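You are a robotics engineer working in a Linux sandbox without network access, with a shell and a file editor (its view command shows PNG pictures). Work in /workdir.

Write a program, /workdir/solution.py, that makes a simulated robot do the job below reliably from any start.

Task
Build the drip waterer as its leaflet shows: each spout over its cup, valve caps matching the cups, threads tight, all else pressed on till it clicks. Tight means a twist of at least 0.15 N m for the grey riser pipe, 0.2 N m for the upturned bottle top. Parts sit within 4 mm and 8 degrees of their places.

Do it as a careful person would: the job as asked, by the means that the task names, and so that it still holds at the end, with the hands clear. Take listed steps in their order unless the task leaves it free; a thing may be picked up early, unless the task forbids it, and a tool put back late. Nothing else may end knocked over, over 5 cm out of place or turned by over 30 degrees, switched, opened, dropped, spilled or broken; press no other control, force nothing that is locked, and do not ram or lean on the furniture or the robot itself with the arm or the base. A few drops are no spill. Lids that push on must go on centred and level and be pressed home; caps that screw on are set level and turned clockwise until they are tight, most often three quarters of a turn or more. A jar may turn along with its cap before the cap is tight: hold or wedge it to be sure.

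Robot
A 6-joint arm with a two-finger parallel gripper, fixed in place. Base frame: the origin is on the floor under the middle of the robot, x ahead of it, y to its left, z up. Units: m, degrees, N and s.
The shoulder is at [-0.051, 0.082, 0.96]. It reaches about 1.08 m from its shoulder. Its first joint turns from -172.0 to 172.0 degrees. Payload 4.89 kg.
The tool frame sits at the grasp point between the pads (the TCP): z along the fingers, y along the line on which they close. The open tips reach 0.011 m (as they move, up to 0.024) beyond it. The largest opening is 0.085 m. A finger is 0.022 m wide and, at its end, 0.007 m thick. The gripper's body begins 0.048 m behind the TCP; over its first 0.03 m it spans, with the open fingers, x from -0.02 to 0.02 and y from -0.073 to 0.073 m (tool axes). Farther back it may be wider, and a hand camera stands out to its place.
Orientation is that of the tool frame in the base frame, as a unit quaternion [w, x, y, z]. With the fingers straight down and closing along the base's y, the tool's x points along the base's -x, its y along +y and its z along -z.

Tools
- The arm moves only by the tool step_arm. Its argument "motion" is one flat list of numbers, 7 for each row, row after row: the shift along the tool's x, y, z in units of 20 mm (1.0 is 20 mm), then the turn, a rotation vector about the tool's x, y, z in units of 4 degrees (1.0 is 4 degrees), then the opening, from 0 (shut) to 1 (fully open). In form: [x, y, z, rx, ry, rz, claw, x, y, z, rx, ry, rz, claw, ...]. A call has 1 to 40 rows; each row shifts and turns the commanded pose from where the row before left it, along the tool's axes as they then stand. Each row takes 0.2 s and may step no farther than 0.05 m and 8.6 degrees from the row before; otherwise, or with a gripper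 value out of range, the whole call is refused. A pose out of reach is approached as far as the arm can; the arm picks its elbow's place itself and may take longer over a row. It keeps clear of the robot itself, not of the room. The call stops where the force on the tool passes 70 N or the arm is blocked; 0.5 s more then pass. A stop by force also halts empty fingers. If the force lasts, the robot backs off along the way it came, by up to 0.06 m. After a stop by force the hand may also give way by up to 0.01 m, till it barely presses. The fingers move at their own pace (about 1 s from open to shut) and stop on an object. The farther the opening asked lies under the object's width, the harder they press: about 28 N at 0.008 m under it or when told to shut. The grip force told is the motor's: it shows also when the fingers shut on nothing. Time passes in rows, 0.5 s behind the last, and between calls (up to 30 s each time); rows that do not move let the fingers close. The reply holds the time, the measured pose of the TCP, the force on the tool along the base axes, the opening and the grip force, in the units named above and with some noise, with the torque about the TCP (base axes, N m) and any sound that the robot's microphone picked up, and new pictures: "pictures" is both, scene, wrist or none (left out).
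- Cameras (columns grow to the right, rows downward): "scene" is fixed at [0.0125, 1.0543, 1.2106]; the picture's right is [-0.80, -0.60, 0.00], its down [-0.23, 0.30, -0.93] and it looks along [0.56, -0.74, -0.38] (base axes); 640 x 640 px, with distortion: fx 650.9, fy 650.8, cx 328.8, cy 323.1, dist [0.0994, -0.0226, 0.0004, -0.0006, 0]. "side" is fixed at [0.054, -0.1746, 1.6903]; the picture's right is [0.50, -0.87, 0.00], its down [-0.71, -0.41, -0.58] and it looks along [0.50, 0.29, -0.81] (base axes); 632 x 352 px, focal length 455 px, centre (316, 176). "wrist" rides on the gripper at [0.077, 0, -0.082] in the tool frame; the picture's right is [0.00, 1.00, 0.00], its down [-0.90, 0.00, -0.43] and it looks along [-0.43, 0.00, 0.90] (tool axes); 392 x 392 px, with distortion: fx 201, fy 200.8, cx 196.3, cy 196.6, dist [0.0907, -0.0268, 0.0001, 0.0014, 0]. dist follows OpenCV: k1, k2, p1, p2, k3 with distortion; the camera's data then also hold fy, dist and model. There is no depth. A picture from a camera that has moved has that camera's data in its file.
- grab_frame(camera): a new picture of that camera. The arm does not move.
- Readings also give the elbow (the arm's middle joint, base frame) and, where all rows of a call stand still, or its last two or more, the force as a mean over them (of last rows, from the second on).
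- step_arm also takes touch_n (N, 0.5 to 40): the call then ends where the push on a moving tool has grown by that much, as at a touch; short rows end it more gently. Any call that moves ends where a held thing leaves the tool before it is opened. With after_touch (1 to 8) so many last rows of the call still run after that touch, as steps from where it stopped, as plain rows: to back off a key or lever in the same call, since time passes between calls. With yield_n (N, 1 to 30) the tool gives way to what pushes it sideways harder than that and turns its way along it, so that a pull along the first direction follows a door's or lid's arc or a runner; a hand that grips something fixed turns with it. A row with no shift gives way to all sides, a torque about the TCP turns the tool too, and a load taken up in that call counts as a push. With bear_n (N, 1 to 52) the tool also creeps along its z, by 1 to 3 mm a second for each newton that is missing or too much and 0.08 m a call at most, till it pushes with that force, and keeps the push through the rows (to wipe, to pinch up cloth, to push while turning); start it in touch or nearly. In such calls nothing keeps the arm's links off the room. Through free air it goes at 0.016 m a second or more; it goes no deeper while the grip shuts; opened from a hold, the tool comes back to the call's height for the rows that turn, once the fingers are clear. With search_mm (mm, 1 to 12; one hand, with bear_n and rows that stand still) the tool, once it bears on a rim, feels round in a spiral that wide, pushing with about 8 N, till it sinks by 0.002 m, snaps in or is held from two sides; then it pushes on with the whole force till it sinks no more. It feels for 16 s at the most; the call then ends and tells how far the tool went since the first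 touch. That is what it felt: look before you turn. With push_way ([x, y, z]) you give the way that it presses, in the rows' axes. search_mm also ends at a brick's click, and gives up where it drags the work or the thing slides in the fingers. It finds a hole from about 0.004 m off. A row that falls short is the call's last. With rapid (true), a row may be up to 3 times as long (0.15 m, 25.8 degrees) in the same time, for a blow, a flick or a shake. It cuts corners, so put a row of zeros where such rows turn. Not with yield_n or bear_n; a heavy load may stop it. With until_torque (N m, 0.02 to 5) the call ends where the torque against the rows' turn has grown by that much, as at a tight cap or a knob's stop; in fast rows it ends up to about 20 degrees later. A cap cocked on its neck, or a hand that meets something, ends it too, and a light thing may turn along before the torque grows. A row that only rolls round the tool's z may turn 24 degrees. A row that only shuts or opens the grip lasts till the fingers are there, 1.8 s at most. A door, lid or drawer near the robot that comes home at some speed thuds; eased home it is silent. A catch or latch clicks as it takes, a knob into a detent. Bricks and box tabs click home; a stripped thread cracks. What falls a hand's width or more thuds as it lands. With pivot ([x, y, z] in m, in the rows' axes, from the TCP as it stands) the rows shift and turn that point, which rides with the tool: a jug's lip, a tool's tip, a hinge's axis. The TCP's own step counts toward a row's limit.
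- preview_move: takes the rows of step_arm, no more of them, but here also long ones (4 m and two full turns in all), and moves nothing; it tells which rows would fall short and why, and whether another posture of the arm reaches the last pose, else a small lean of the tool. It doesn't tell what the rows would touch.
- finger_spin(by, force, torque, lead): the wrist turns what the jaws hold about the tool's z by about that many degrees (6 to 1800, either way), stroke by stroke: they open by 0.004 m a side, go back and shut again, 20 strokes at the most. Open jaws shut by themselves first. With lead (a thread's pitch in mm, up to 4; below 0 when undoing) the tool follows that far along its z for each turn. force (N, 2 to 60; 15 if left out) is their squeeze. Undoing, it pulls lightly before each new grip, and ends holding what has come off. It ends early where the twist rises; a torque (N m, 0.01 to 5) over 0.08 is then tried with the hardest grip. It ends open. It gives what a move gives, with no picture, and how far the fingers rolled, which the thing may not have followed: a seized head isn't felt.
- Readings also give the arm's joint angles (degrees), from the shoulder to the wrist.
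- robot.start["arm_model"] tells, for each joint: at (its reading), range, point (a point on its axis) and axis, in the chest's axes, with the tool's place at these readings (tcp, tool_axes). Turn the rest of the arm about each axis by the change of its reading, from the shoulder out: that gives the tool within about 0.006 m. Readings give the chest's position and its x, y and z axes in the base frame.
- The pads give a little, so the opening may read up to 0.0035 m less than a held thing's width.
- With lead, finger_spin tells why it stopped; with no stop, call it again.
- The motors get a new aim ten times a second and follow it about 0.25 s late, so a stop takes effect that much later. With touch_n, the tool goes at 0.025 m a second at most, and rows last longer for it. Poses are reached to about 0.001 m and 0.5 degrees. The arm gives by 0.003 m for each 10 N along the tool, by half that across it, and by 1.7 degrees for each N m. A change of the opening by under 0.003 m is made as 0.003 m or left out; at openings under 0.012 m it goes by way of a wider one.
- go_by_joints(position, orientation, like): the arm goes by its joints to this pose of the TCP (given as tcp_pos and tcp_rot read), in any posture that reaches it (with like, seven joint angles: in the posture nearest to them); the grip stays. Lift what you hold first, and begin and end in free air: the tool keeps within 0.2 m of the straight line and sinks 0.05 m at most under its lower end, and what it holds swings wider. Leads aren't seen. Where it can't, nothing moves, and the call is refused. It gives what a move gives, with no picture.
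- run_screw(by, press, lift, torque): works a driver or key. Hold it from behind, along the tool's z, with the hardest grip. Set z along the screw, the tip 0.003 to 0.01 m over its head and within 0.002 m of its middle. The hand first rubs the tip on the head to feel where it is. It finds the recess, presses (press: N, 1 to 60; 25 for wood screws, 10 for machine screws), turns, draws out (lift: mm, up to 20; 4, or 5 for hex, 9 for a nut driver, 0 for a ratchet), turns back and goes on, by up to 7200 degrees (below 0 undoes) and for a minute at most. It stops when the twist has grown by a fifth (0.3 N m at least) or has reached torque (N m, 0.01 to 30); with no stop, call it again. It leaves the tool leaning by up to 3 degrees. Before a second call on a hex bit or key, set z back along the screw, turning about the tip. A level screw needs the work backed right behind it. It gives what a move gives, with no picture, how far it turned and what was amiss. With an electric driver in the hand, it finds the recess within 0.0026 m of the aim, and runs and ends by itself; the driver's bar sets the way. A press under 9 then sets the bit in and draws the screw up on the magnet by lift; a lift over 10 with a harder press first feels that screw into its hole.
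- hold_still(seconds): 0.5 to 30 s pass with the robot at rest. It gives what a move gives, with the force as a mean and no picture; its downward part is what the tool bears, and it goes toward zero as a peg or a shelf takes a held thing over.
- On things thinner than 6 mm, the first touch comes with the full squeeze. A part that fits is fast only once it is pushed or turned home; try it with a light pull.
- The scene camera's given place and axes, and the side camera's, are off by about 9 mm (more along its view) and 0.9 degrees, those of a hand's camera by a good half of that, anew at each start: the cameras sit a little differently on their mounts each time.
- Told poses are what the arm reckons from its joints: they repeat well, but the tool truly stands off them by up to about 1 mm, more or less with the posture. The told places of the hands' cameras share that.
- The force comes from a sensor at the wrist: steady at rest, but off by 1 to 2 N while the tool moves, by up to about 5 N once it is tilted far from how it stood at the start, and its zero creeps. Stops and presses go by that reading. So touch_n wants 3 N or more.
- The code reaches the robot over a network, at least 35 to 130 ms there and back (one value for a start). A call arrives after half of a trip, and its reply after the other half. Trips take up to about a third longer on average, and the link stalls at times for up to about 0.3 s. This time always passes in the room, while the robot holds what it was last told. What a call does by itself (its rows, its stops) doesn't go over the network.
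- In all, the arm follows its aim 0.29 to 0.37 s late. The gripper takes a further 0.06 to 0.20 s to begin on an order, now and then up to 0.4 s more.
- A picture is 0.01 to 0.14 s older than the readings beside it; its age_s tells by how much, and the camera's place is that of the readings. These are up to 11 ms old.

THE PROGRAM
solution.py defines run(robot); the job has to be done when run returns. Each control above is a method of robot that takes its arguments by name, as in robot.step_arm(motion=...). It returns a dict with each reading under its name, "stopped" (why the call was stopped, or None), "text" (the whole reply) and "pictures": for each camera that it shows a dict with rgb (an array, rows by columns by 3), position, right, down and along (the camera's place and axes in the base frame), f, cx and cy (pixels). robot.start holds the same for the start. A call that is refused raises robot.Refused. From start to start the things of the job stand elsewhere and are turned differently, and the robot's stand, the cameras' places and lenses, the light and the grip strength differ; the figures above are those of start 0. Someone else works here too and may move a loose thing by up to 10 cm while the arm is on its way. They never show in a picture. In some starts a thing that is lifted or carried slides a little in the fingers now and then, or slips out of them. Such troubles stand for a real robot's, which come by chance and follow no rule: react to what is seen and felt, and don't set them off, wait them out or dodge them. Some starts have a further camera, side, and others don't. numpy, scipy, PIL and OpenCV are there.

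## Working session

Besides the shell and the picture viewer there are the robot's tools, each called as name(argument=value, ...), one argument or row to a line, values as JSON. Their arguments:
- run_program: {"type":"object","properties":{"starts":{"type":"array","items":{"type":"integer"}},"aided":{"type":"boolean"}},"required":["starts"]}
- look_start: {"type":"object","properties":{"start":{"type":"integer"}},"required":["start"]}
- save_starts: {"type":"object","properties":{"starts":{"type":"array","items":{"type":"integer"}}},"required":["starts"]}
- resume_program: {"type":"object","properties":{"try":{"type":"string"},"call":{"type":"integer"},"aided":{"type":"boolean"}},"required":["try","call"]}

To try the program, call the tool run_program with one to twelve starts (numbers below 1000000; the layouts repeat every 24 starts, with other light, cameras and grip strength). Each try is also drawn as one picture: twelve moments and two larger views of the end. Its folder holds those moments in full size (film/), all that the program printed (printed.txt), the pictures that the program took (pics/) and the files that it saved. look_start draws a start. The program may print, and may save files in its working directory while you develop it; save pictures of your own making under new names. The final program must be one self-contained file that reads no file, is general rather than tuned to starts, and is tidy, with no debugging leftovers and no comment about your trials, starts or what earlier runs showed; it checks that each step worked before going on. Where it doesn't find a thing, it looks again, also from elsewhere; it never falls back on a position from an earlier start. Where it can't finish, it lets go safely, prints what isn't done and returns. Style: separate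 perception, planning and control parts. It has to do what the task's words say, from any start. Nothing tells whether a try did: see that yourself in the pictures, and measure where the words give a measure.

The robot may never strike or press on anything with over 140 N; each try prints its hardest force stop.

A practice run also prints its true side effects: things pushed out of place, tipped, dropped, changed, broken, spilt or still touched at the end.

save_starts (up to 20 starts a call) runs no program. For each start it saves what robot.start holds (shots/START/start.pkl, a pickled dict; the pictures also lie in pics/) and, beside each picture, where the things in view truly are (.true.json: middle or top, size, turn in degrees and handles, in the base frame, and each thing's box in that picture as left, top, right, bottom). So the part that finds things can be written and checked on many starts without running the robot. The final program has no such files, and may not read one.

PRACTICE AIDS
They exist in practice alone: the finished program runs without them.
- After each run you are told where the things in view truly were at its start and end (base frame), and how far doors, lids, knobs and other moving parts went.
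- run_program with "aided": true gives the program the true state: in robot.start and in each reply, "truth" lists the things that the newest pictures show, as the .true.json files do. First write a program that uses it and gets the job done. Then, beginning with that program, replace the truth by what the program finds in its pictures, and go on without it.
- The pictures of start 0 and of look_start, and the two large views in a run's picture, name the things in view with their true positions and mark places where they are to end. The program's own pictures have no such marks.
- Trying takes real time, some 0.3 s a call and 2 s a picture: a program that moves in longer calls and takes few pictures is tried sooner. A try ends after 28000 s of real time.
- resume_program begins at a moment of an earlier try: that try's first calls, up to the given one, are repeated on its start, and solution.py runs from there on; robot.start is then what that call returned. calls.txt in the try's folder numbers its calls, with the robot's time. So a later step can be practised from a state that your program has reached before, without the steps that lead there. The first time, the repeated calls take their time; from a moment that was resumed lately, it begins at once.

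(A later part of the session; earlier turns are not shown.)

View /workdir/v/a.png

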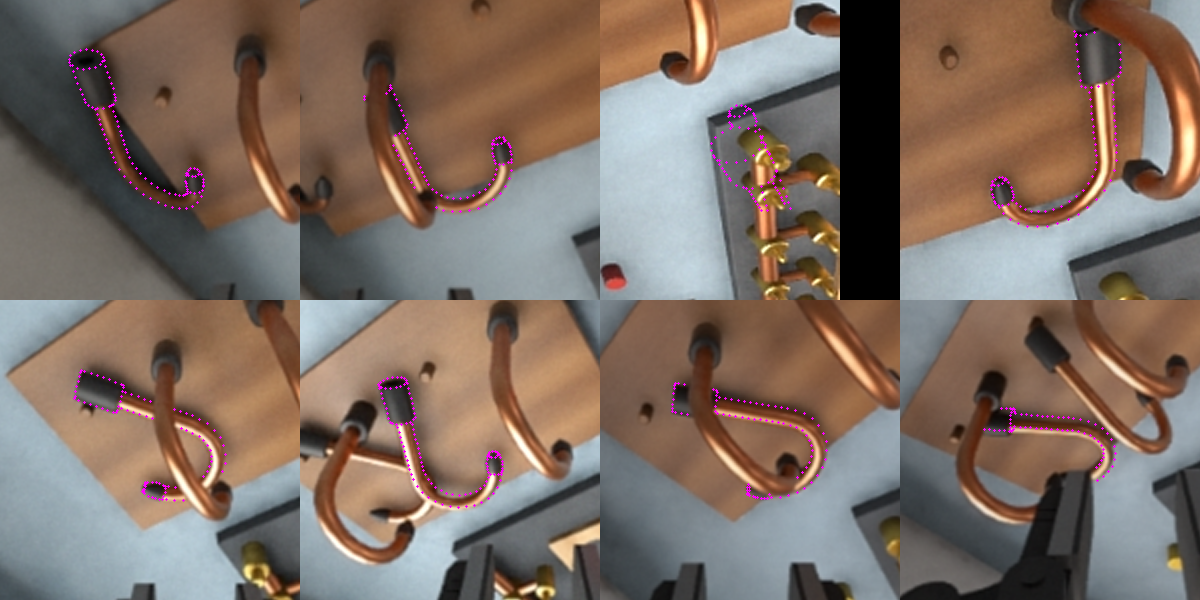

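```bash
cd /workdir && wc -l src/* && cat src/a_geometry.py src/a2_shapes.py src/b_models.py
```

```text
  197 src/a2_shapes.py
   96 src/a_geometry.py
  139 src/b_models.py
  106 src/c_arm.py
  180 src/d_view.py
  238 src/e_perceive.py
  222 src/e_scene.py
  249 src/f_plan.py
   81 src/g_control.py
  308 src/h_skills.py
  134 src/i_job.py
 1950 total
"""Builds the drip waterer of the leaflet with a six-joint arm and its wrist camera.

The file runs from the general to the particular: geometry, models of the parts and of the
robot, perception, planning, control and, last, the job itself. Lengths are in metres, angles
in degrees unless a name says otherwise, and poses are 4 x 4 matrices in the robot's base frame.
"""
import contextlib
import functools
import heapq
import itertools
from collections import namedtuple

import cv2
import numpy as np
from scipy.spatial.transform import Rotation

# ======================================================================================
# Geometry
# ======================================================================================

X, Y, Z = np.eye(3)


def unit(v):
    v = np.asarray(v, float)
    return v / (np.linalg.norm(v, axis=-1, keepdims=True) + 1e-12)


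def wrap(angle):
    return (angle + 180.0) % 360.0 - 180.0


def shift(x=0.0, y=0.0, z=0.0):
    pose = np.eye(4)
    pose[:3, 3] = x, y, z
    return pose


def turn(axis, angle):
    pose = np.eye(4)
    pose[:3, :3] = cv2.Rodrigues(np.radians(angle) * np.asarray(axis, float))[0]
    return pose


def twist(v):
    """The pose of a shift v[:3] and a rotation vector v[3:] in radians."""
    pose = shift(*v[:3])
    pose[:3, :3] = cv2.Rodrigues(np.array(v[3:], float))[0]
    return pose


def inverse(pose):
    out = np.eye(4)
    out[:3, :3] = pose[:3, :3].T
    out[:3, 3] = -pose[:3, 3] @ pose[:3, :3]
    return out


def apply(pose, points):
    return np.asarray(points, float) @ pose[:3, :3].T + pose[:3, 3]


def rotation_vector(pose):
    return np.degrees(Rotation.from_matrix(pose[:3, :3]).as_rotvec())


def heading(v):
    return float(np.degrees(np.arctan2(v[1], v[0])))


def angle_between(u, v):
    return float(np.degrees(np.arccos(np.clip(unit(u) @ unit(v), -1, 1))))


def gap(a, b):
    """The distance and the angle between two poses."""
    step = inverse(a) @ b
    return np.linalg.norm(step[:3, 3]), np.linalg.norm(rotation_vector(step))


def blend(a, b, share):
    step = inverse(a) @ b
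    return a @ twist(share * np.r_[step[:3, 3], np.radians(rotation_vector(step))])


def along(origin, axis):
    """A pose at origin whose z runs along axis."""
    axis = unit(axis)
    return shift(*origin) @ turn(Z, heading(axis)) @ turn(Y, angle_between(axis, Z))


def flat(x, y, z, yaw=0.0):
    return shift(x, y, z) @ turn(Z, yaw)


FLIP = turn(Y, 180)


# ======================================================================================
# Shapes: what a model is made of, how far it is from a point and how its outline looks
# ======================================================================================

class Solids:
    """A set of boxes and of cylinders that are round about their own z."""

    def __init__(self, poses=(), halves=(), is_round=()):
        self.poses = np.array(poses, float).reshape(-1, 4, 4)
        self.halves = np.array(halves, float).reshape(-1, 3)
        self.is_round = np.array(is_round, bool)

    @staticmethod
    def join(sets):
        sets = [Solids(), *sets]
        return Solids(*(np.concatenate([getattr(s, key) for s in sets]) for key in ("poses", "halves", "is_round")))

    def moved(self, pose):
        return Solids(pose @ self.poses, self.halves, self.is_round)

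    def grown(self, margin):
        return Solids(self.poses, np.maximum(self.halves + margin, 1e-4), self.is_round)

    def only(self, chosen):
        return Solids(self.poses[chosen], self.halves[chosen], self.is_round[chosen])

    def near(self, point, radius):
        return self.only(self.distances([point])[:, 0] < radius)

    def local(self, points):
        return (np.asarray(points, float)[None] - self.poses[:, None, :3, 3]) @ self.poses[:, :3, :3]

    def distances(self, points):
        """Signed distances, solids by points."""
        q = np.abs(self.local(points))
        q[self.is_round, :, :2] = np.linalg.norm(q[self.is_round, :, :2], axis=2, keepdims=True) * [1, -1]
        q -= self.halves[:, None]
        return np.linalg.norm(np.maximum(q, 0), axis=2) + np.minimum(q.max(axis=2), 0)

    def distance(self, points):
        return self.distances(points).min(axis=0, initial=1.0)

    def hide(self, points, eye):
        """Which of the points the eye cannot see for these solids."""
        if not len(points):
            return np.zeros(0, bool)
        middle = points.mean(axis=0)
        reach = np.linalg.norm(points - middle, axis=1).max() + np.linalg.norm(eye - middle) / 20
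        near = self.only(self.distances(np.linspace(middle, eye, 11)).min(axis=1) < reach)
        start = near.local(points)
        ray = near.local([eye]) - start + 1e-9
        low, high = (-near.halves[:, None] - start) / ray, (near.halves[:, None] - start) / ray
        enter, leave = np.minimum(low, high), np.maximum(low, high)
        s, d = start[near.is_round, :, :2], ray[near.is_round, :, :2]
        a, b = (d * d).sum(axis=2), (s * d).sum(axis=2)
        root = b * b - a * ((s * s).sum(axis=2) - near.halves[near.is_round, :1] ** 2)
        root = np.sign(root) * np.sqrt(np.abs(root))
        enter[near.is_round, :, 0], leave[near.is_round, :, 0] = (-b - root) / a, (-b + root) / a
        return (np.maximum(enter.max(axis=2), 0) < np.minimum(leave.min(axis=2), 1)).any(axis=0)

    def spheres(self):
        """Rows of centre and radius that fill the solids, for collision checks."""
        rows = []
        for pose, half, is_round in zip(self.poses, self.halves, self.is_round):
            radius = max(half.min(), half.max() / 8)
            counts = np.ceil(np.maximum(half - radius, 0) / radius / 0.7 - 1e-6).astype(int) + 1
            grid = np.array(list(itertools.product(*(np.linspace(-1, 1, n) for n in counts))))
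            grid *= np.maximum(half - radius, 0)
            if is_round:
                grid[:, :2] *= np.minimum(1, (half[0] - radius) / (np.hypot(*grid[:, :2].T) + 1e-9))[:, None]
            rows.append(np.c_[apply(pose, grid), np.full(len(grid), radius)])
        return np.concatenate(rows)


def cuboid(x, y, z):
    """The solid that spans the given ranges."""
    low, high = np.array([x, y, z], float).T
    return Solids([shift(*(low + high) / 2)], [np.abs(high - low) / 2], [False])


def rod(start, end, radius):
    start, end = np.asarray(start, float), np.asarray(end, float)
    half = np.linalg.norm(end - start) / 2
    return Solids([along((start + end) / 2, end - start)], [[radius, radius, half]], [True])


class Lathe:
    """A body of revolution about a vertical line; its profile lists (radius, height) from the foot up."""

    def __init__(self, colour, profile, at=(0.0, 0.0), trust=1.0):
        self.colour, self.origin, self.trust = colour, np.array([*at, 0.0]), trust
        self.profile = p = np.array([(0, profile[0][1]), *profile, (0, profile[-1][1])], float)
        step = np.diff(p, axis=0)
        self.lengths = np.linalg.norm(step, axis=1)
        self.normals = np.c_[step[:, 1], -step[:, 0]] / self.lengths[:, None]
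        self.solids = Solids.join(rod(self.origin + a[1] * Z, self.origin + b[1] * Z, max(a[0], b[0]) * 0.7
                                      + min(a[0], b[0]) * 0.3) for a, b in zip(p, p[1:]) if b[1] > a[1])
        counts = np.ceil(self.lengths / 0.004).astype(int)
        self.face = np.repeat(np.arange(len(step)), counts)
        self.samples = np.concatenate([a + d * ((np.arange(n) + 0.5) / n)[:, None]
                                       for a, d, n in zip(p, step, counts)])

    @staticmethod
    def spin(profile_vectors, angle):
        r, z = profile_vectors.T
        return np.c_[r * np.cos(angle), r * np.sin(angle), z]

    def unhidden(self, points, eye):
        probes = points[:, None] + unit(eye - points)[:, None] * np.geomspace(0.002, 0.12, 16)[:, None]
        r, z = self.profile[1:-1].T
        wall = np.interp(probes[..., 2], z + 1e-7 * np.arange(len(z)), r, left=0, right=0)
        return (np.hypot(probes[..., 0], probes[..., 1]) + 0.0005 > wall).all(axis=1)

    def outline(self, eye):
        """Points, tangents (anticlockwise as the eye sees them) and weights of the silhouette and the sharp rims."""
        eye = eye - self.origin
        distance, bearing = np.hypot(eye[0], eye[1]) + 1e-9, np.arctan2(eye[1], eye[0])
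        normal = self.normals[self.face]
        cosine = ((self.samples - [0, eye[2]]) * normal).sum(axis=1) / (np.maximum(normal[:, 0], 1e-3) * distance)
        on = (np.abs(cosine) < 0.97) & (normal[:, 0] > 0.2)
        parts = []
        for side in (1, -1):
            angle = bearing + side * np.arccos(cosine[on])
            parts.append((self.spin(self.samples[on], angle), side * self.spin(normal[on, ::-1] * [-1, 1], angle),
                          np.ones(on.sum())))
        for (r, z), below, above in zip(self.profile[1:-1], self.normals, self.normals[1:]):
            if below[0] * above[1] <= below[1] * above[0]:
                continue
            angle = np.linspace(0, 2 * np.pi, int(np.clip(r / 0.0005, 10, 44)), endpoint=False)
            facing = [n[0] * (distance * np.cos(angle - bearing) - r) + n[1] * (eye[2] - z) > 0 for n in (below, above)]
            weight = (facing[0] != facing[1]) + 0.4 * (facing[0] & facing[1]) * (below @ above < 0.7)
            parts.append((self.spin(np.array([[r, z]] * len(angle)), angle),
                          np.c_[-np.sin(angle), np.cos(angle), 0 * angle] * (2 * facing[1] - 1)[:, None], weight))
        points, tangents, weights = (np.concatenate(column) for column in zip(*parts))
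        keep = weights > 0
        keep[keep] = self.unhidden(points[keep], eye)
        return points[keep] + self.origin, tangents[keep], weights[keep] * self.trust

    def skin(self, eye):
        """Points of the surface that face the eye."""
        eye = eye - self.origin
        rows = np.repeat(np.arange(len(self.face)), 5)
        angle = np.arctan2(eye[1], eye[0]) + np.tile([-2.4, -0.8, 0, 0.8, 2.4], len(self.face))
        points, normals = self.spin(self.samples[rows], angle), self.spin(self.normals[self.face[rows]], angle)
        points = points[(normals * unit(eye - points)).sum(axis=1) > 0.4]
        return points[self.unhidden(points, eye)] + self.origin


class Slab:
    """A box with round holes in its top, given as (x, y, radius); only the rims of its top are traced."""

    def __init__(self, colour, x, y, z, holes=(), trust=1.0, lean=0):
        pose = turn(Y, -lean)
        self.colour, self.solids, self.trust, self.up = colour, cuboid(x, y, z).moved(pose), trust, pose[:3, 2]
        corners = np.array([(x[0], y[0], z[1]), (x[1], y[0], z[1]), (x[1], y[1], z[1]), (x[0], y[1], z[1])])
        points, tangents = [], []
        for a, b in zip(corners, np.roll(corners, -1, axis=0)):
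            points.append(np.linspace(a, b, int(np.clip(np.linalg.norm(b - a) / 0.006, 8, 30)))[1:-1])
            tangents.append(np.tile(unit(b - a), (len(points[-1]), 1)))
        angle = np.linspace(0, 2 * np.pi, 32, endpoint=False)
        grid = np.array([(u, v, z[1]) for u in np.linspace(*x, 14)[1:-1] for v in np.linspace(*y, 8)[1:-1]])
        for u, v, radius in holes:
            points.append(np.c_[u + radius * np.cos(angle), v + radius * np.sin(angle), z[1] + 0 * angle])
            tangents.append(np.c_[np.sin(angle), -np.cos(angle), 0 * angle])
            grid = grid[np.hypot(grid[:, 0] - u, grid[:, 1] - v) > radius + 0.003]
        self.points, self.tangents = apply(pose, np.concatenate(points)), apply(pose, np.concatenate(tangents))
        self.grid = apply(pose, grid)

    def outline(self, eye):
        keep = (np.cross(self.tangents, self.up) * unit(eye - self.points)).sum(axis=1) < 0.02
        return self.points[keep], self.tangents[keep], np.full(keep.sum(), self.trust)

    def skin(self, eye):
        return self.grid


class Tube:
    """A round bar along a path of points."""

    def __init__(self, colour, path, radius, trust=1.0):
        self.colour, self.radius, self.trust = colour, radius, trust
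        path = np.array(path, float)
        self.solids = Solids.join(rod(a, b, radius) for a, b in zip(path, path[1:]))
        self.points = np.concatenate([np.linspace(a, b, 2 * n + 1)[1::2] for a, b in zip(path, path[1:])
                                      for n in [int(np.clip(np.linalg.norm(b - a) / 0.004, 1, 24))]])
        self.tangents = unit(np.gradient(self.points, axis=0))

    def outline(self, eye):
        side = np.cross(self.tangents, unit(eye - self.points))
        keep = np.linalg.norm(side, axis=1) > 0.4
        points, tangents, side = self.points[keep], self.tangents[keep], unit(side[keep]) * self.radius
        return np.r_[points + side, points - side], np.r_[tangents, -tangents], np.full(2 * keep.sum(), self.trust)

    def skin(self, eye):
        return self.points + unit(eye - self.points) * self.radius


# ======================================================================================
# Models of the parts. Each stands on its origin with z up, as it does in the finished waterer.
# ======================================================================================

class Kind:
    """The model of a thing.

    rests: the ways it may rest, as (pose on a level face, [(colour, height) to look for], step of yaws to try);
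    those without colours are only reckoned with once it has fallen.
    grips: where the fingers may take it, as (height on its axis, width there, how far the tips go past it).
    symmetric: turning it about its own z changes nothing.
    sure: the quality of a fit from which on it is no chance likeness.
    """

    def __init__(self, shapes, rests=(), grips=(), symmetric=True, sure=0.4):
        self.shapes, self.grips, self.symmetric, self.sure = shapes, grips, symmetric, sure
        self.solids = Solids.join(shape.solids for shape in shapes)
        self.spheres = self.solids.spheres() if grips else None
        ends = np.concatenate([apply(pose, [half, -half]) for pose, half in zip(self.solids.poses, self.solids.halves)])
        self.centre = (ends.min(axis=0) + ends.max(axis=0)) / 2
        self.radius = np.linalg.norm(ends - self.centre, axis=1).max()
        self.top = ends[:, 2].max()
        self.width = np.ptp(ends, axis=0)[:2].min()
        self.colours = {shape.colour: Solids.join(s.solids for s in shapes if s.colour == shape.colour)
                        for shape in shapes}
        self.rests = [(shift(*-apply(pose, self.centre)[:2]) @ pose, *search) for pose, *search in rests]


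def resting(tilt, height, axis=Y):
    return shift(z=height) @ turn(axis, tilt)


def arc(centre, radii, angles):
    """Points of an ellipse in the x-z plane."""
    angles = np.radians(angles)
    return np.c_[centre[0] + radii[0] * np.cos(angles), 0 * angles, centre[1] + radii[1] * np.sin(angles)]


UPRIGHT = np.eye(4)
COLOUR_ORDER = ("red", "yellow", "blue", "white")
STATIONS = (-0.095, -0.020, 0.055, 0.130)
CUP_ROW, SPOUT_ROW, VALVE_ROW = -0.0417, 0.018, 0.056
STUD_X, DRAIN_X = -0.165, 0.178
SLATE_TOP, SHOULDER_TOP, PIPE_LENGTH, BOTTLE_LENGTH = 0.018, 0.044, 0.110, 0.125
RACK_TOP, PEG_LENGTH, RACK_PEGS = 0.012, 0.012, (-0.09, -0.03, 0.03, 0.09)


def fitting(x, y, body, stem, top):
    profile = [(body, SLATE_TOP), (body, SHOULDER_TOP), (stem, SHOULDER_TOP), (stem, top)]
    return Lathe("brass", profile, (x, y), trust=0.3)


BASE = Kind([Slab("slate", (-0.2, 0.2), (-0.0785, 0.0785), (0, 0.017), trust=0.15),
             Slab("tray", (-0.1317, 0.1667), (-0.0757, -0.0077), (0.017, 0.026),
                  [(x, CUP_ROW, 0.0214) for x in STATIONS]),
             Tube("copper", [(STUD_X, VALVE_ROW, 0.03), (DRAIN_X, VALVE_ROW, 0.03)], 0.006, trust=0.1),
             *(fitting(x, SPOUT_ROW, 0.0085, 0.003, 0.058) for x in STATIONS),
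             *(fitting(x, VALVE_ROW, 0.010, 0.0026, 0.055) for x in STATIONS),
             fitting(STUD_X, VALVE_ROW, 0.016, 0.0073, 0.055), fitting(DRAIN_X, VALVE_ROW, 0.010, 0.005, 0.055)],
            [(UPRIGHT, [("tray", 0.025), ("slate", 0.016)], 4)], symmetric=False)
RACK = Kind([Slab("wood", (-0.040, 0.110), (-0.125, 0.125), (0, RACK_TOP)),
             *(Lathe("wood", [(0.003, RACK_TOP), (0.003, RACK_TOP + PEG_LENGTH)], (0, y)) for y in RACK_PEGS)],
            [(UPRIGHT, [("wood", 0.011)], 6)], symmetric=False)
RACK_TURNED = flat(2 * RACK.centre[0], 0, 0, 180)
BLOCK = Kind([Slab("wood", (-0.030, 0.030), (-0.04, 0.04), (0, 0.030), [(0, 0, 0.0066)]),
              Slab("wood", (-0.115, -0.030), (-0.04, 0.04), (0, 0.012)),
              Lathe("wood", [(0.0106, 0.012), (0.0106, 0.0305)], (-0.078, 0))],
             [(UPRIGHT, [("wood", 0.011)], 6)], symmetric=False)
LEAFLET = Kind([Slab("paper", (0.002, 0.299), (-0.21, 0.21), (-0.004, 0), lean=60),
                *(Slab("paper", (x, 0.205), (-0.21, 0.21), (0, 1.6 * x), trust=0) for x in (0.004, 0.04, 0.08, 0.12))],
               [(UPRIGHT, [("paper", 0.002)], 6)], symmetric=False)


def pegs_of(rack):
    return [rack @ shift(0, y, RACK_TOP) for y in RACK_PEGS]


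def cup(colour):
    body = [(0.0200, 0), (0.0234, 0.012), (0.0266, 0.024), (0.0270, 0.036), (0.0258, 0.0525)]
    return Kind([Lathe(colour, body), Lathe("plant", [(0.021, 0.0526), (0.020, 0.066), (0.010, 0.074)], trust=0),
                 Tube(colour, arc((0.028, 0.034), (0.014, 0.0125), np.linspace(-85, 85, 6)), 0.003)],
                [(UPRIGHT, [(colour, 0.02), ("plant", 0.062)], 360), (resting(90, 0.027), [], 0)],
                [(0.033, 0.054, 0.009)], symmetric=False)


def cap(colour, radius, height):
    return Kind([Lathe(colour, [(radius, 0), (radius, height)])],
                [(UPRIGHT, [(colour, 0.012)], 360), (resting(90, radius), [], 0)],
                [(0.012, 2 * radius, depth) for depth in (0.0085, 0.004)], sure=0.55)


SPOUT = Kind([Lathe("black", [(0.0088, 0), (0.0088, 0.026)]),
              Tube("copper", [(0, 0, 0.026), *arc((0.030, 0.075), (0.030, 0.030), np.linspace(180, 0, 9))], 0.005),
              Lathe("black", [(0.004, 0.060), (0.0058, 0.066), (0.0058, 0.075)], (0.060, 0), trust=0.5)],
             [(resting(side, 0.008, X), [], 0) for side in (92, -92)],
             [(0.037, 0.010, 0.006), (0.05, 0.010, 0.012), (0.068, 0.010, 0.018), (0.016, 0.0176, 0.005)], symmetric=False)
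PIPE = Kind([Lathe("grey", [(0.016, 0), (0.016, 0.030), (0.012, 0.030), (0.012, 0.0933), (0.014, 0.0933),
                            (0.014, 0.0974), (0.0106, 0.0974), (0.0106, PIPE_LENGTH)])],
            [(UPRIGHT, [("grey", 0.015), ("grey", 0.085)], 360), (resting(92.7, 0.0175), [("grey", 0.016)], 10)],
            [(height, 0.024, depth) for height in (0.074, 0.056) for depth in (0.013, 0.008, 0.004)])
STRAINER = Kind([Lathe("steel", [(0.005, 0), (0.005, 0.025)], trust=0.5),
                 Lathe("orange", [(0.0075, 0.025), (0.0083, 0.027), (0.0083, 0.0365), (0.0075, 0.0392), (0.006, 0.041)])],
                [(UPRIGHT, [("orange", 0.033)], 360), (resting(83, 0.005), [("orange", 0.008)], 15)],
                [(0.034, 0.0166, depth) for depth in (0.007, 0.002)])
BOTTLE = Kind([Lathe("green", [(0.015, 0), (0.015, 0.022), (0.0205, 0.034), (0.0255, 0.046), (0.0285, 0.058),
                               (0.0285, BOTTLE_LENGTH)])],
              [(resting(0, 0.012), [("green", 0.06), ("green", 0.12)], 360),
               (resting(90, 0.0285), [("green", 0.028)], 10)],
              [(height, 0.057, depth) for height in (0.085, 0.105, 0.070) for depth in (0.016, 0.008)])
LID = Kind([Lathe("green", [(0.025, 0), (0.025, 0.0055), (0.030, 0.0055), (0.030, 0.0105), (0.009, 0.014),
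                            (0.009, 0.030)])],
           [(UPRIGHT, [("green", 0.009)], 360)], [(0.024, 0.018, depth) for depth in (0.008, 0.004)])


# How a part joins the waterer. entry: the height over its seat at which it can first touch anything;
# play: the most by which it stands over its seat once it has slid on; capture: how far off it still slides on;
# force: the push that slides it on; torque: the least twist of a thread.
Joint = namedtuple("Joint", "fixing entry play capture force torque", defaults=[0.0])


def leaflet_steps():
    """The parts in the leaflet's order, as (name, kind, place in the frame of the base, joint, part beneath)."""
    riser = flat(STUD_X, VALVE_ROW, SHOULDER_TOP)
    bottle = riser @ shift(z=0.098)
    in_well, on_stem = Joint("rest", 0.008, 0.003, 0.0015, 8), Joint("press", 0.013, 0.0075, 0.0015, 10)
    in_socket = Joint("push", 0.014, 0.008, 0.0012, 10)
    stations = list(zip(COLOUR_ORDER, STATIONS))
    return [*((f"{colour} cup", cup(colour), flat(x, CUP_ROW, SLATE_TOP, -60), in_well) for colour, x in stations),
            *((f"{colour} valve cap", cap(colour, 0.0111, 0.021), flat(x, VALVE_ROW, SHOULDER_TOP), on_stem)
              for colour, x in stations),
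            *((f"{colour} cup's spout", SPOUT, flat(x, SPOUT_ROW, SHOULDER_TOP, -90), in_socket)
              for colour, x in stations),
            ("drain cap", cap("black", 0.010, 0.020), flat(DRAIN_X, VALVE_ROW, SHOULDER_TOP), on_stem),
            ("riser pipe", PIPE, riser, Joint("screw", 0.011, 0.0092, 0.001, 6, 0.15)),
            ("strainer", STRAINER, riser @ shift(z=0.085), Joint("rest", 0.025, 0.005, 0.0015, 6), "riser pipe"),
            ("bottle top", BOTTLE, bottle, Joint("screw", 0.0285, 0.0111, 0.001, 6, 0.2), "strainer"),
            ("lid", LID, bottle @ shift(z=0.118), Joint("press", 0.007, 0.004, 0.0015, 8), "bottle top")]
```

```bash
cd /workdir && cat src/c_arm.py src/d_view.py
```

```text
# ======================================================================================
# Model of the robot
# ======================================================================================

SHOULDER = np.array([0.06, 0.0, 0.96])
UPPER_ARM, FOREARM, WRIST_SIDE, WRIST_LINK, HAND_LENGTH = 0.425, 0.392, 0.134, 0.100, 0.242
JOINT_RANGE = np.array([[-165, 165], [-90, 108], [12, 152], [-60, 268], [22, 158], [-171, 171]])
MAX_OPENING = 0.085


def arm_frames(q):
    """The elbow, the two wrist points, the normal of the arm's plane and the tool's pose."""
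    q1, q2, q3, q4, q5, q6 = np.radians(q)
    out, normal = np.array([np.cos(q1), np.sin(q1), 0]), np.array([-np.sin(q1), np.cos(q1), 0])
    elbow = SHOULDER + UPPER_ARM * (np.sin(q2) * out + np.cos(q2) * Z)
    wrist = elbow + FOREARM * (np.sin(q2 + q3) * out + np.cos(q2 + q3) * Z)
    slope = q2 + q3 - q4
    link = np.cos(slope) * out - np.sin(slope) * Z
    centre = wrist + WRIST_SIDE * normal + WRIST_LINK * link
    z = np.cos(q5) * normal + np.sin(q5) * np.cross(normal, link)
    x = -np.cos(q6) * link - np.sin(q6) * np.cross(z, link)
    tool = np.eye(4)
    tool[:3] = np.c_[x, np.cross(z, x), z, centre + HAND_LENGTH * z]
    return elbow, wrist, centre, normal, tool


def joints_for(tool):
    """The joint angles of a tool pose with the elbow up, or None if it is out of range."""
    x, z = tool[:3, 0], tool[:3, 2]
    centre = tool[:3, 3] - HAND_LENGTH * z - SHOULDER
    radius = np.hypot(centre[0], centre[1])
    if radius < WRIST_SIDE + 0.06:
        return None
    q1 = np.arctan2(centre[1], centre[0]) - np.arcsin(WRIST_SIDE / radius)
    out, normal = np.array([np.cos(q1), np.sin(q1), 0]), np.array([-np.sin(q1), np.cos(q1), 0])
    slope = np.arctan2(-(z @ out), -z[2])
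    link = np.cos(slope) * out - np.sin(slope) * Z
    wrist = centre - WRIST_LINK * link
    a, b = wrist @ out, wrist[2]
    cosine = (a * a + b * b - UPPER_ARM ** 2 - FOREARM ** 2) / (2 * UPPER_ARM * FOREARM)
    if abs(cosine) > 1:
        return None
    q3 = np.arccos(cosine)
    q2 = np.arctan2(a, b) - np.arctan2(FOREARM * np.sin(q3), UPPER_ARM + FOREARM * cosine)
    q6 = np.arctan2(link @ tool[:3, 1], -(link @ x))
    q = np.degrees([q1, q2, q3, q2 + q3 - slope, np.arccos(np.clip(z @ normal, -1, 1)), q6])
    return q if np.all((q > JOINT_RANGE[:, 0]) & (q < JOINT_RANGE[:, 1])) else None


CAMERA_MOUNT = shift(0.07694, -0.00007, -0.08134) @ turn(Y, -25.48) @ turn(Z, 90)


def tip_reach(opening):
    """How far the fingertips stand beyond the tool's point."""
    return np.sqrt(0.0575 ** 2 - (opening / 2 - 0.0057) ** 2) - 0.033


def fingertip_edges():
    """Points and tangents of the edges that the camera sees of the tips of the fully open fingers."""
    corners = np.array([(9.1, 50.7, 0.2), (9.1, 50.7, 10.2), (9.1, 42.3, 10.2), (-10.2, 42.3, 10.2),
                        (-10.2, 42.3, -14.8)]) / 1000
    edges = [(a * [1, side, 1], b * [1, side, 1]) for side in (-1, 1) for a, b in zip(corners, corners[1:])]
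    return (np.concatenate([np.linspace(a, b, 7)[1:-1] for a, b in edges]),
            np.repeat([unit(b - a) for a, b in edges], 5, axis=0))


def link(start, end, width, thickness):
    """A flat link of a finger between two (y, z) points of the tool frame."""
    (y0, z0), (y1, z1) = start, end
    pose = shift(0, (y0 + y1) / 2, (z0 + z1) / 2) @ turn(X, -np.degrees(np.arctan2(y1 - y0, z1 - z0)))
    return Solids([pose], [[width / 2, thickness / 2, (np.hypot(y1 - y0, z1 - z0) + thickness) / 2]], [False])


@functools.lru_cache(maxsize=None)
def hand_solids(opening_mm):
    """The gripper without its camera, in the tool frame."""
    inner, tip = opening_mm / 2000, tip_reach(opening_mm / 1000)
    knuckle = np.array([inner + 0.0075, tip - 0.0445])
    joint = knuckle + [0.018, -0.0065]
    swing = np.arctan2(0.037, 0.044) - np.arctan2(knuckle[0] - 0.0132, knuckle[1] + 0.0775) - 0.119
    crank = np.array([0.0306 + 0.0317 * np.cos(swing), -0.0835 + 0.0317 * np.sin(swing)])
    finger = Solids.join([cuboid((-0.011, 0.011), (inner, inner + 0.0075), (tip - 0.0375, tip)),
                          link(knuckle + [0.001, 0.020], joint, 0.016, 0.012),
                          link(knuckle, (0.0132, -0.0775), 0.039, 0.013),
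                          link(joint, crank, 0.027, 0.013), link(crank, (0.0306, -0.0835), 0.027, 0.013)])
    return Solids.join([finger, finger.moved(turn(Z, 180)), cuboid((-0.02, 0.02), (-0.04, 0.04), (-0.1, -0.063)),
                        rod(-0.16 * Z, -0.08 * Z, 0.04)])


@functools.lru_cache(maxsize=None)
def hand_spheres(opening_mm):
    """The gripper with its camera and bracket, in the tool frame."""
    extras = [(0.083, 0, -0.094, 0.027), (0.056, 0, -0.11, 0.016), (0, 0, -0.165, 0.046), (0, 0, -0.2, 0.046),
              *((-0.044, y, z, 0.019) for y in (-0.01, 0.01) for z in (-0.082, -0.102))]
    return np.r_[hand_solids(opening_mm).spheres(), extras]


def arm_spheres(q):
    """The wrist, the forearm and the elbow."""
    elbow, wrist, centre, normal, tool = arm_frames(q)
    bend = wrist + WRIST_SIDE * normal
    chains = [(elbow, wrist, 9, 0.055), (elbow, elbow + 0.14 * normal, 3, 0.075), (wrist, bend, 4, 0.055),
              (bend - 0.15 * (centre - bend), centre, 3, 0.055), (centre, centre - 0.02 * tool[:3, 2], 2, 0.055)]
    return np.concatenate([np.c_[np.linspace(a, b, n), np.full(n, r)] for a, b, n, r in chains])


# ======================================================================================
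# Perception
# ======================================================================================

TABLE_RGB = np.array([0.665, 0.75, 0.833])

# Hue, saturation and brightness (the table's is 0.83) as (low, high, softness), in light balanced on the table.
COLOURS = {
    "table": ((198, 220, 8), (0.16, 0.32, 0.04), (0.3, 9, 0.15)),
    "red": ((346, 367, 8), (0.38, 1, 0.15), (0.2, 9, 0.1)),
    "orange": ((18, 30, 6), (0.58, 1, 0.2), (0.68, 9, 0.2)),
    "yellow": ((43, 68, 4), (0.27, 1, 0.1), (0.25, 9, 0.1)),
    "green": ((115, 172, 15), (0.2, 1, 0.08), (0.33, 9, 0.12)),
    "blue": ((213, 232, 5), (0.46, 1, 0.14), (0.2, 9, 0.1)),
    "white": ((0, 360, 1), (0, 0.09, 0.06), (0.7, 9, 0.3)),
    "grey": ((0, 360, 1), (0, 0.12, 0.04), (0.35, 0.8, 0.15)),
    "steel": ((0, 360, 1), (0, 0.13, 0.04), (0, 9, 0.1)),
    "paper": ((0, 360, 1), (0, 0.12, 0.04), (0.2, 9, 0.15)),
    "black": ((0, 360, 1), (0, 0.5, 0.15), (0, 0.36, 0.16)),
    "slate": ((0, 360, 1), (0, 0.15, 0.06), (0.2, 0.52, 0.12)),
    "plant": ((0, 360, 1), (0, 1, 0.1), (0, 0.38, 0.18)),
    "tray": ((28, 38, 4), (0.27, 0.55, 0.1), (0.7, 9, 0.2)),
    "wood": ((12, 27, 4), (0.25, 0.7, 0.1), (0.3, 9, 0.15)),
    "brass": ((35, 55, 8), (0.25, 1, 0.15), (0.2, 9, 0.1)),
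    "copper": ((14, 28, 6), (0.3, 1, 0.15), (0.3, 9, 0.1)),
}


def told_pose(picture):
    u, _, vt = np.linalg.svd(np.array([picture["right"], picture["down"], picture["along"]], float).T)
    pose = shift(*picture["position"])
    pose[:3, :3] = u @ vt
    return pose


def sample(image, pixels, interpolation=cv2.INTER_LINEAR):
    """The image's values at a grid or a list of pixels."""
    count = pixels.size // 2
    grid = np.resize(pixels.astype(np.float32), (count // 256 + 1, 256, 2))
    values = cv2.remap(image, grid, None, interpolation, borderMode=cv2.BORDER_REPLICATE)
    return values.reshape(-1, *image.shape[2:])[:count].reshape(pixels.shape[:-1] + image.shape[2:])


class Camera:
    """The wrist camera: its lens, and what is learnt about its mount and its colours."""

    def __init__(self, picture):
        self.matrix = np.array([[picture["f"], 0, picture["cx"]], [0, picture.get("fy", picture["f"]), picture["cy"]],
                                [0, 0, 1]], float)
        self.distortion = np.array(picture.get("dist", np.zeros(5)), float)
        self.size = np.array(picture["rgb"].shape[1::-1])
        self.correction = np.eye(4)
        self.table_tints = []

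    def pixels(self, points):
        """Where points of the camera's frame show; those far outside the view go far outside the picture."""
        depth = np.maximum(points[..., 2], 1e-4)
        x, y = points[..., 0] / depth, points[..., 1] / depth
        r2 = np.minimum(x * x + y * y, 2.5)
        k1, k2, p1, p2, k3 = self.distortion
        gain = 1 + r2 * (k1 + r2 * (k2 + r2 * k3))
        u, v = x * gain + 2 * p1 * x * y + p2 * (r2 + 2 * x * x), y * gain + p1 * (r2 + 2 * y * y) + 2 * p2 * x * y
        pixels = np.stack([u, v], axis=-1) * self.matrix.diagonal()[:2] + self.matrix[:2, 2]
        return np.where((r2 < 2.5)[..., None], pixels, -1000.0)

    def inside(self, pixels, border=4):
        return ((pixels > border) & (pixels < self.size - 1 - border)).all(axis=-1)

    @functools.lru_cache(maxsize=None)
    def past_hand(self, opening_mm):
        """A mask of the pixels that surely look past the gripper."""
        grid = np.stack(np.meshgrid(*(np.linspace(0, n - 1, n // 4) for n in self.size)), axis=-1)
        rays = cv2.undistortPoints(grid.reshape(-1, 1, 2), self.matrix, self.distortion).reshape(-1, 2)
        far = apply(CAMERA_MOUNT, 0.2 * np.c_[rays, np.ones(len(rays))])
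        hidden = hand_solids(opening_mm).grown(0.005).hide(far, CAMERA_MOUNT[:3, 3])
        return cv2.resize((~hidden).reshape(grid.shape[:2]).astype(np.float32), tuple(self.size))


class View:
    """One picture of the wrist camera."""

    def __init__(self, camera, picture, opening):
        self.camera, self.told, self.opening_mm = camera, told_pose(picture), round(opening * 1000)
        self.tool = self.told @ inverse(CAMERA_MOUNT)
        self.hand = hand_solids(self.opening_mm).grown(0.0012).moved(self.tool)
        self.rgb = picture["rgb"]
        small = cv2.resize(self.rgb, None, fx=0.25, fy=0.25, interpolation=cv2.INTER_AREA).astype(np.float32) + 1
        self.light, self.tints = small[..., 1], np.log(small / small[..., 1:2])
        self.note_table_tint()

    def table_pixels(self, tint):
        return (np.linalg.norm(self.tints - tint, axis=2) < 0.05) & (self.light > 60)

    def note_table_tint(self):
        """The table is the bluest of the large faces."""
        blueness = np.where(self.light > 60, self.tints[..., 2] - self.tints[..., 0], -1)
        table = np.abs(blueness - np.percentile(blueness, 92)) < 0.02
        for _ in range(3):
            table = self.table_pixels(np.median(self.tints[table], axis=0)) if table.any() else table
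        if table.mean() > 0.15 or not self.camera.table_tints:
            self.camera.table_tints.append(np.median(self.tints[table], axis=0))

    def gains(self):
        """A coarse map of the gains that give the table its known colour, in light and in shade."""
        tint = np.median(self.camera.table_tints, axis=0)
        table = cv2.erode(self.table_pixels(tint).astype(np.float32), np.ones((3, 3)))
        light = (np.sum(table * self.light) + 50 * 180) / (table.sum() + 50)
        for spread in (16, 5):
            lit, share = (cv2.GaussianBlur(image, (0, 0), spread) for image in (table * self.light, table))
            light = (lit + 0.04 * light) / (share + 0.04)
        return (TABLE_RGB / np.exp(tint) / light[..., None]).astype(np.float32)

    def image(self):
        return cv2.GaussianBlur(self.rgb.astype(np.float32), (0, 0), 0.6)

    def slender(self):
        """From 0 to 1, how much each pixel stands out from its surroundings, as a thin bar does."""
        around = cv2.medianBlur(np.ascontiguousarray(self.rgb), 27).astype(np.float32)
        contrast = np.linalg.norm(self.rgb - around, axis=2) / (around.mean(axis=2) + 20)
        return np.clip(cv2.GaussianBlur(contrast, (0, 0), 1.5) / 0.18 - 0.4, 0, 1)

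    @property
    def pose(self):
        return self.told @ self.camera.correction

    @property
    def eye(self):
        return self.pose[:3, 3]

    def project(self, points):
        return self.camera.pixels(apply(inverse(self.pose), points))

    def likeness(self, colour, pixels):
        """From 0 to 1, how well the picture shows that colour at these pixels."""
        rgb = sample(self.image, pixels) * sample(self.gains, pixels / 4 - 0.5)
        hsv = cv2.cvtColor(rgb.reshape(1, -1, 3), cv2.COLOR_RGB2HSV).reshape(rgb.shape)
        ranges = np.array(COLOURS[colour], np.float32)
        off = hsv - ranges[:, :2].mean(axis=1)
        off[..., 0] = wrap(off[..., 0])
        alike = np.clip(1 - (np.abs(off) - (ranges[:, 1] - ranges[:, 0]) / 2) / ranges[:, 2], 0, 1).prod(axis=-1)
        return alike * sample(self.slender, pixels) if colour == "copper" else alike

    def across(self, points, tangents):
        """The pixels of outline points, the outline's run there and its outward normal."""
        pixels = self.project(points)
        run = unit(self.project(points + 1e-4 * tangents) - pixels)
        return pixels, run, run[:, ::-1] * [-1, 1]

    def borders(self, points, tangents, reach, colours):
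        """Like edges, for the places where each point's colour ends."""
        pixels, _, normal = self.across(points, tangents)
        steps = np.arange(-reach - 3, reach + 3.1)
        probes = pixels[:, None] + normal[:, None] * steps[:, None]
        profile = np.zeros(probes.shape[:2])
        for colour in set(colours):
            profile[colours == colour] = self.likeness(colour, probes[colours == colour])
        sums = np.cumsum(profile, axis=1)
        drops = (2 * sums[:, 3:-3] - sums[:, :-6] - sums[:, 6:]) / 3
        best = np.argmax(drops + 0.1 * (sums[:, 3:-3] - 0.5 * steps[3:-3]) - 0.02 * np.abs(steps[3:-3]), axis=1)
        offset = steps[best + 3] + 0.5
        return pixels + normal * offset[:, None], normal, offset, np.maximum(drops[np.arange(len(best)), best], 0)

    def edges(self, points, tangents, reach):
        """The nearest strong edge across each outline point: its pixel, the normal, its distance and a weight."""
        pixels, run, normal = self.across(points, tangents)
        steps = np.arange(-reach - 1, reach + 1.01, 0.25)
        probes = pixels[:, None] + normal[:, None] * steps[:, None]
        profile = sum(sample(self.image, probes + k * run[:, None], cv2.INTER_CUBIC) for k in (-1, 0, 1)) / 3
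        slope, steps = np.linalg.norm(profile[:, 4:] - profile[:, :-4], axis=2), steps[2:-2]
        peak = slope[:, 1:-1] * (slope[:, 1:-1] >= np.maximum(slope[:, 2:], slope[:, :-2]))
        best = np.argmax(peak * np.exp(-(steps[1:-1] / reach) ** 2), axis=1)
        rows = np.arange(len(points))
        before, at, after = (slope[rows, best + k] for k in range(3))
        offset = steps[best + 1] + np.clip((before - after) / (before - 2 * at + after - 1e-9) / 8, -0.25, 0.25)
        return pixels + normal * offset[:, None], normal, offset, np.clip((peak[rows, best] - 3) / 10, 0, 1)
```

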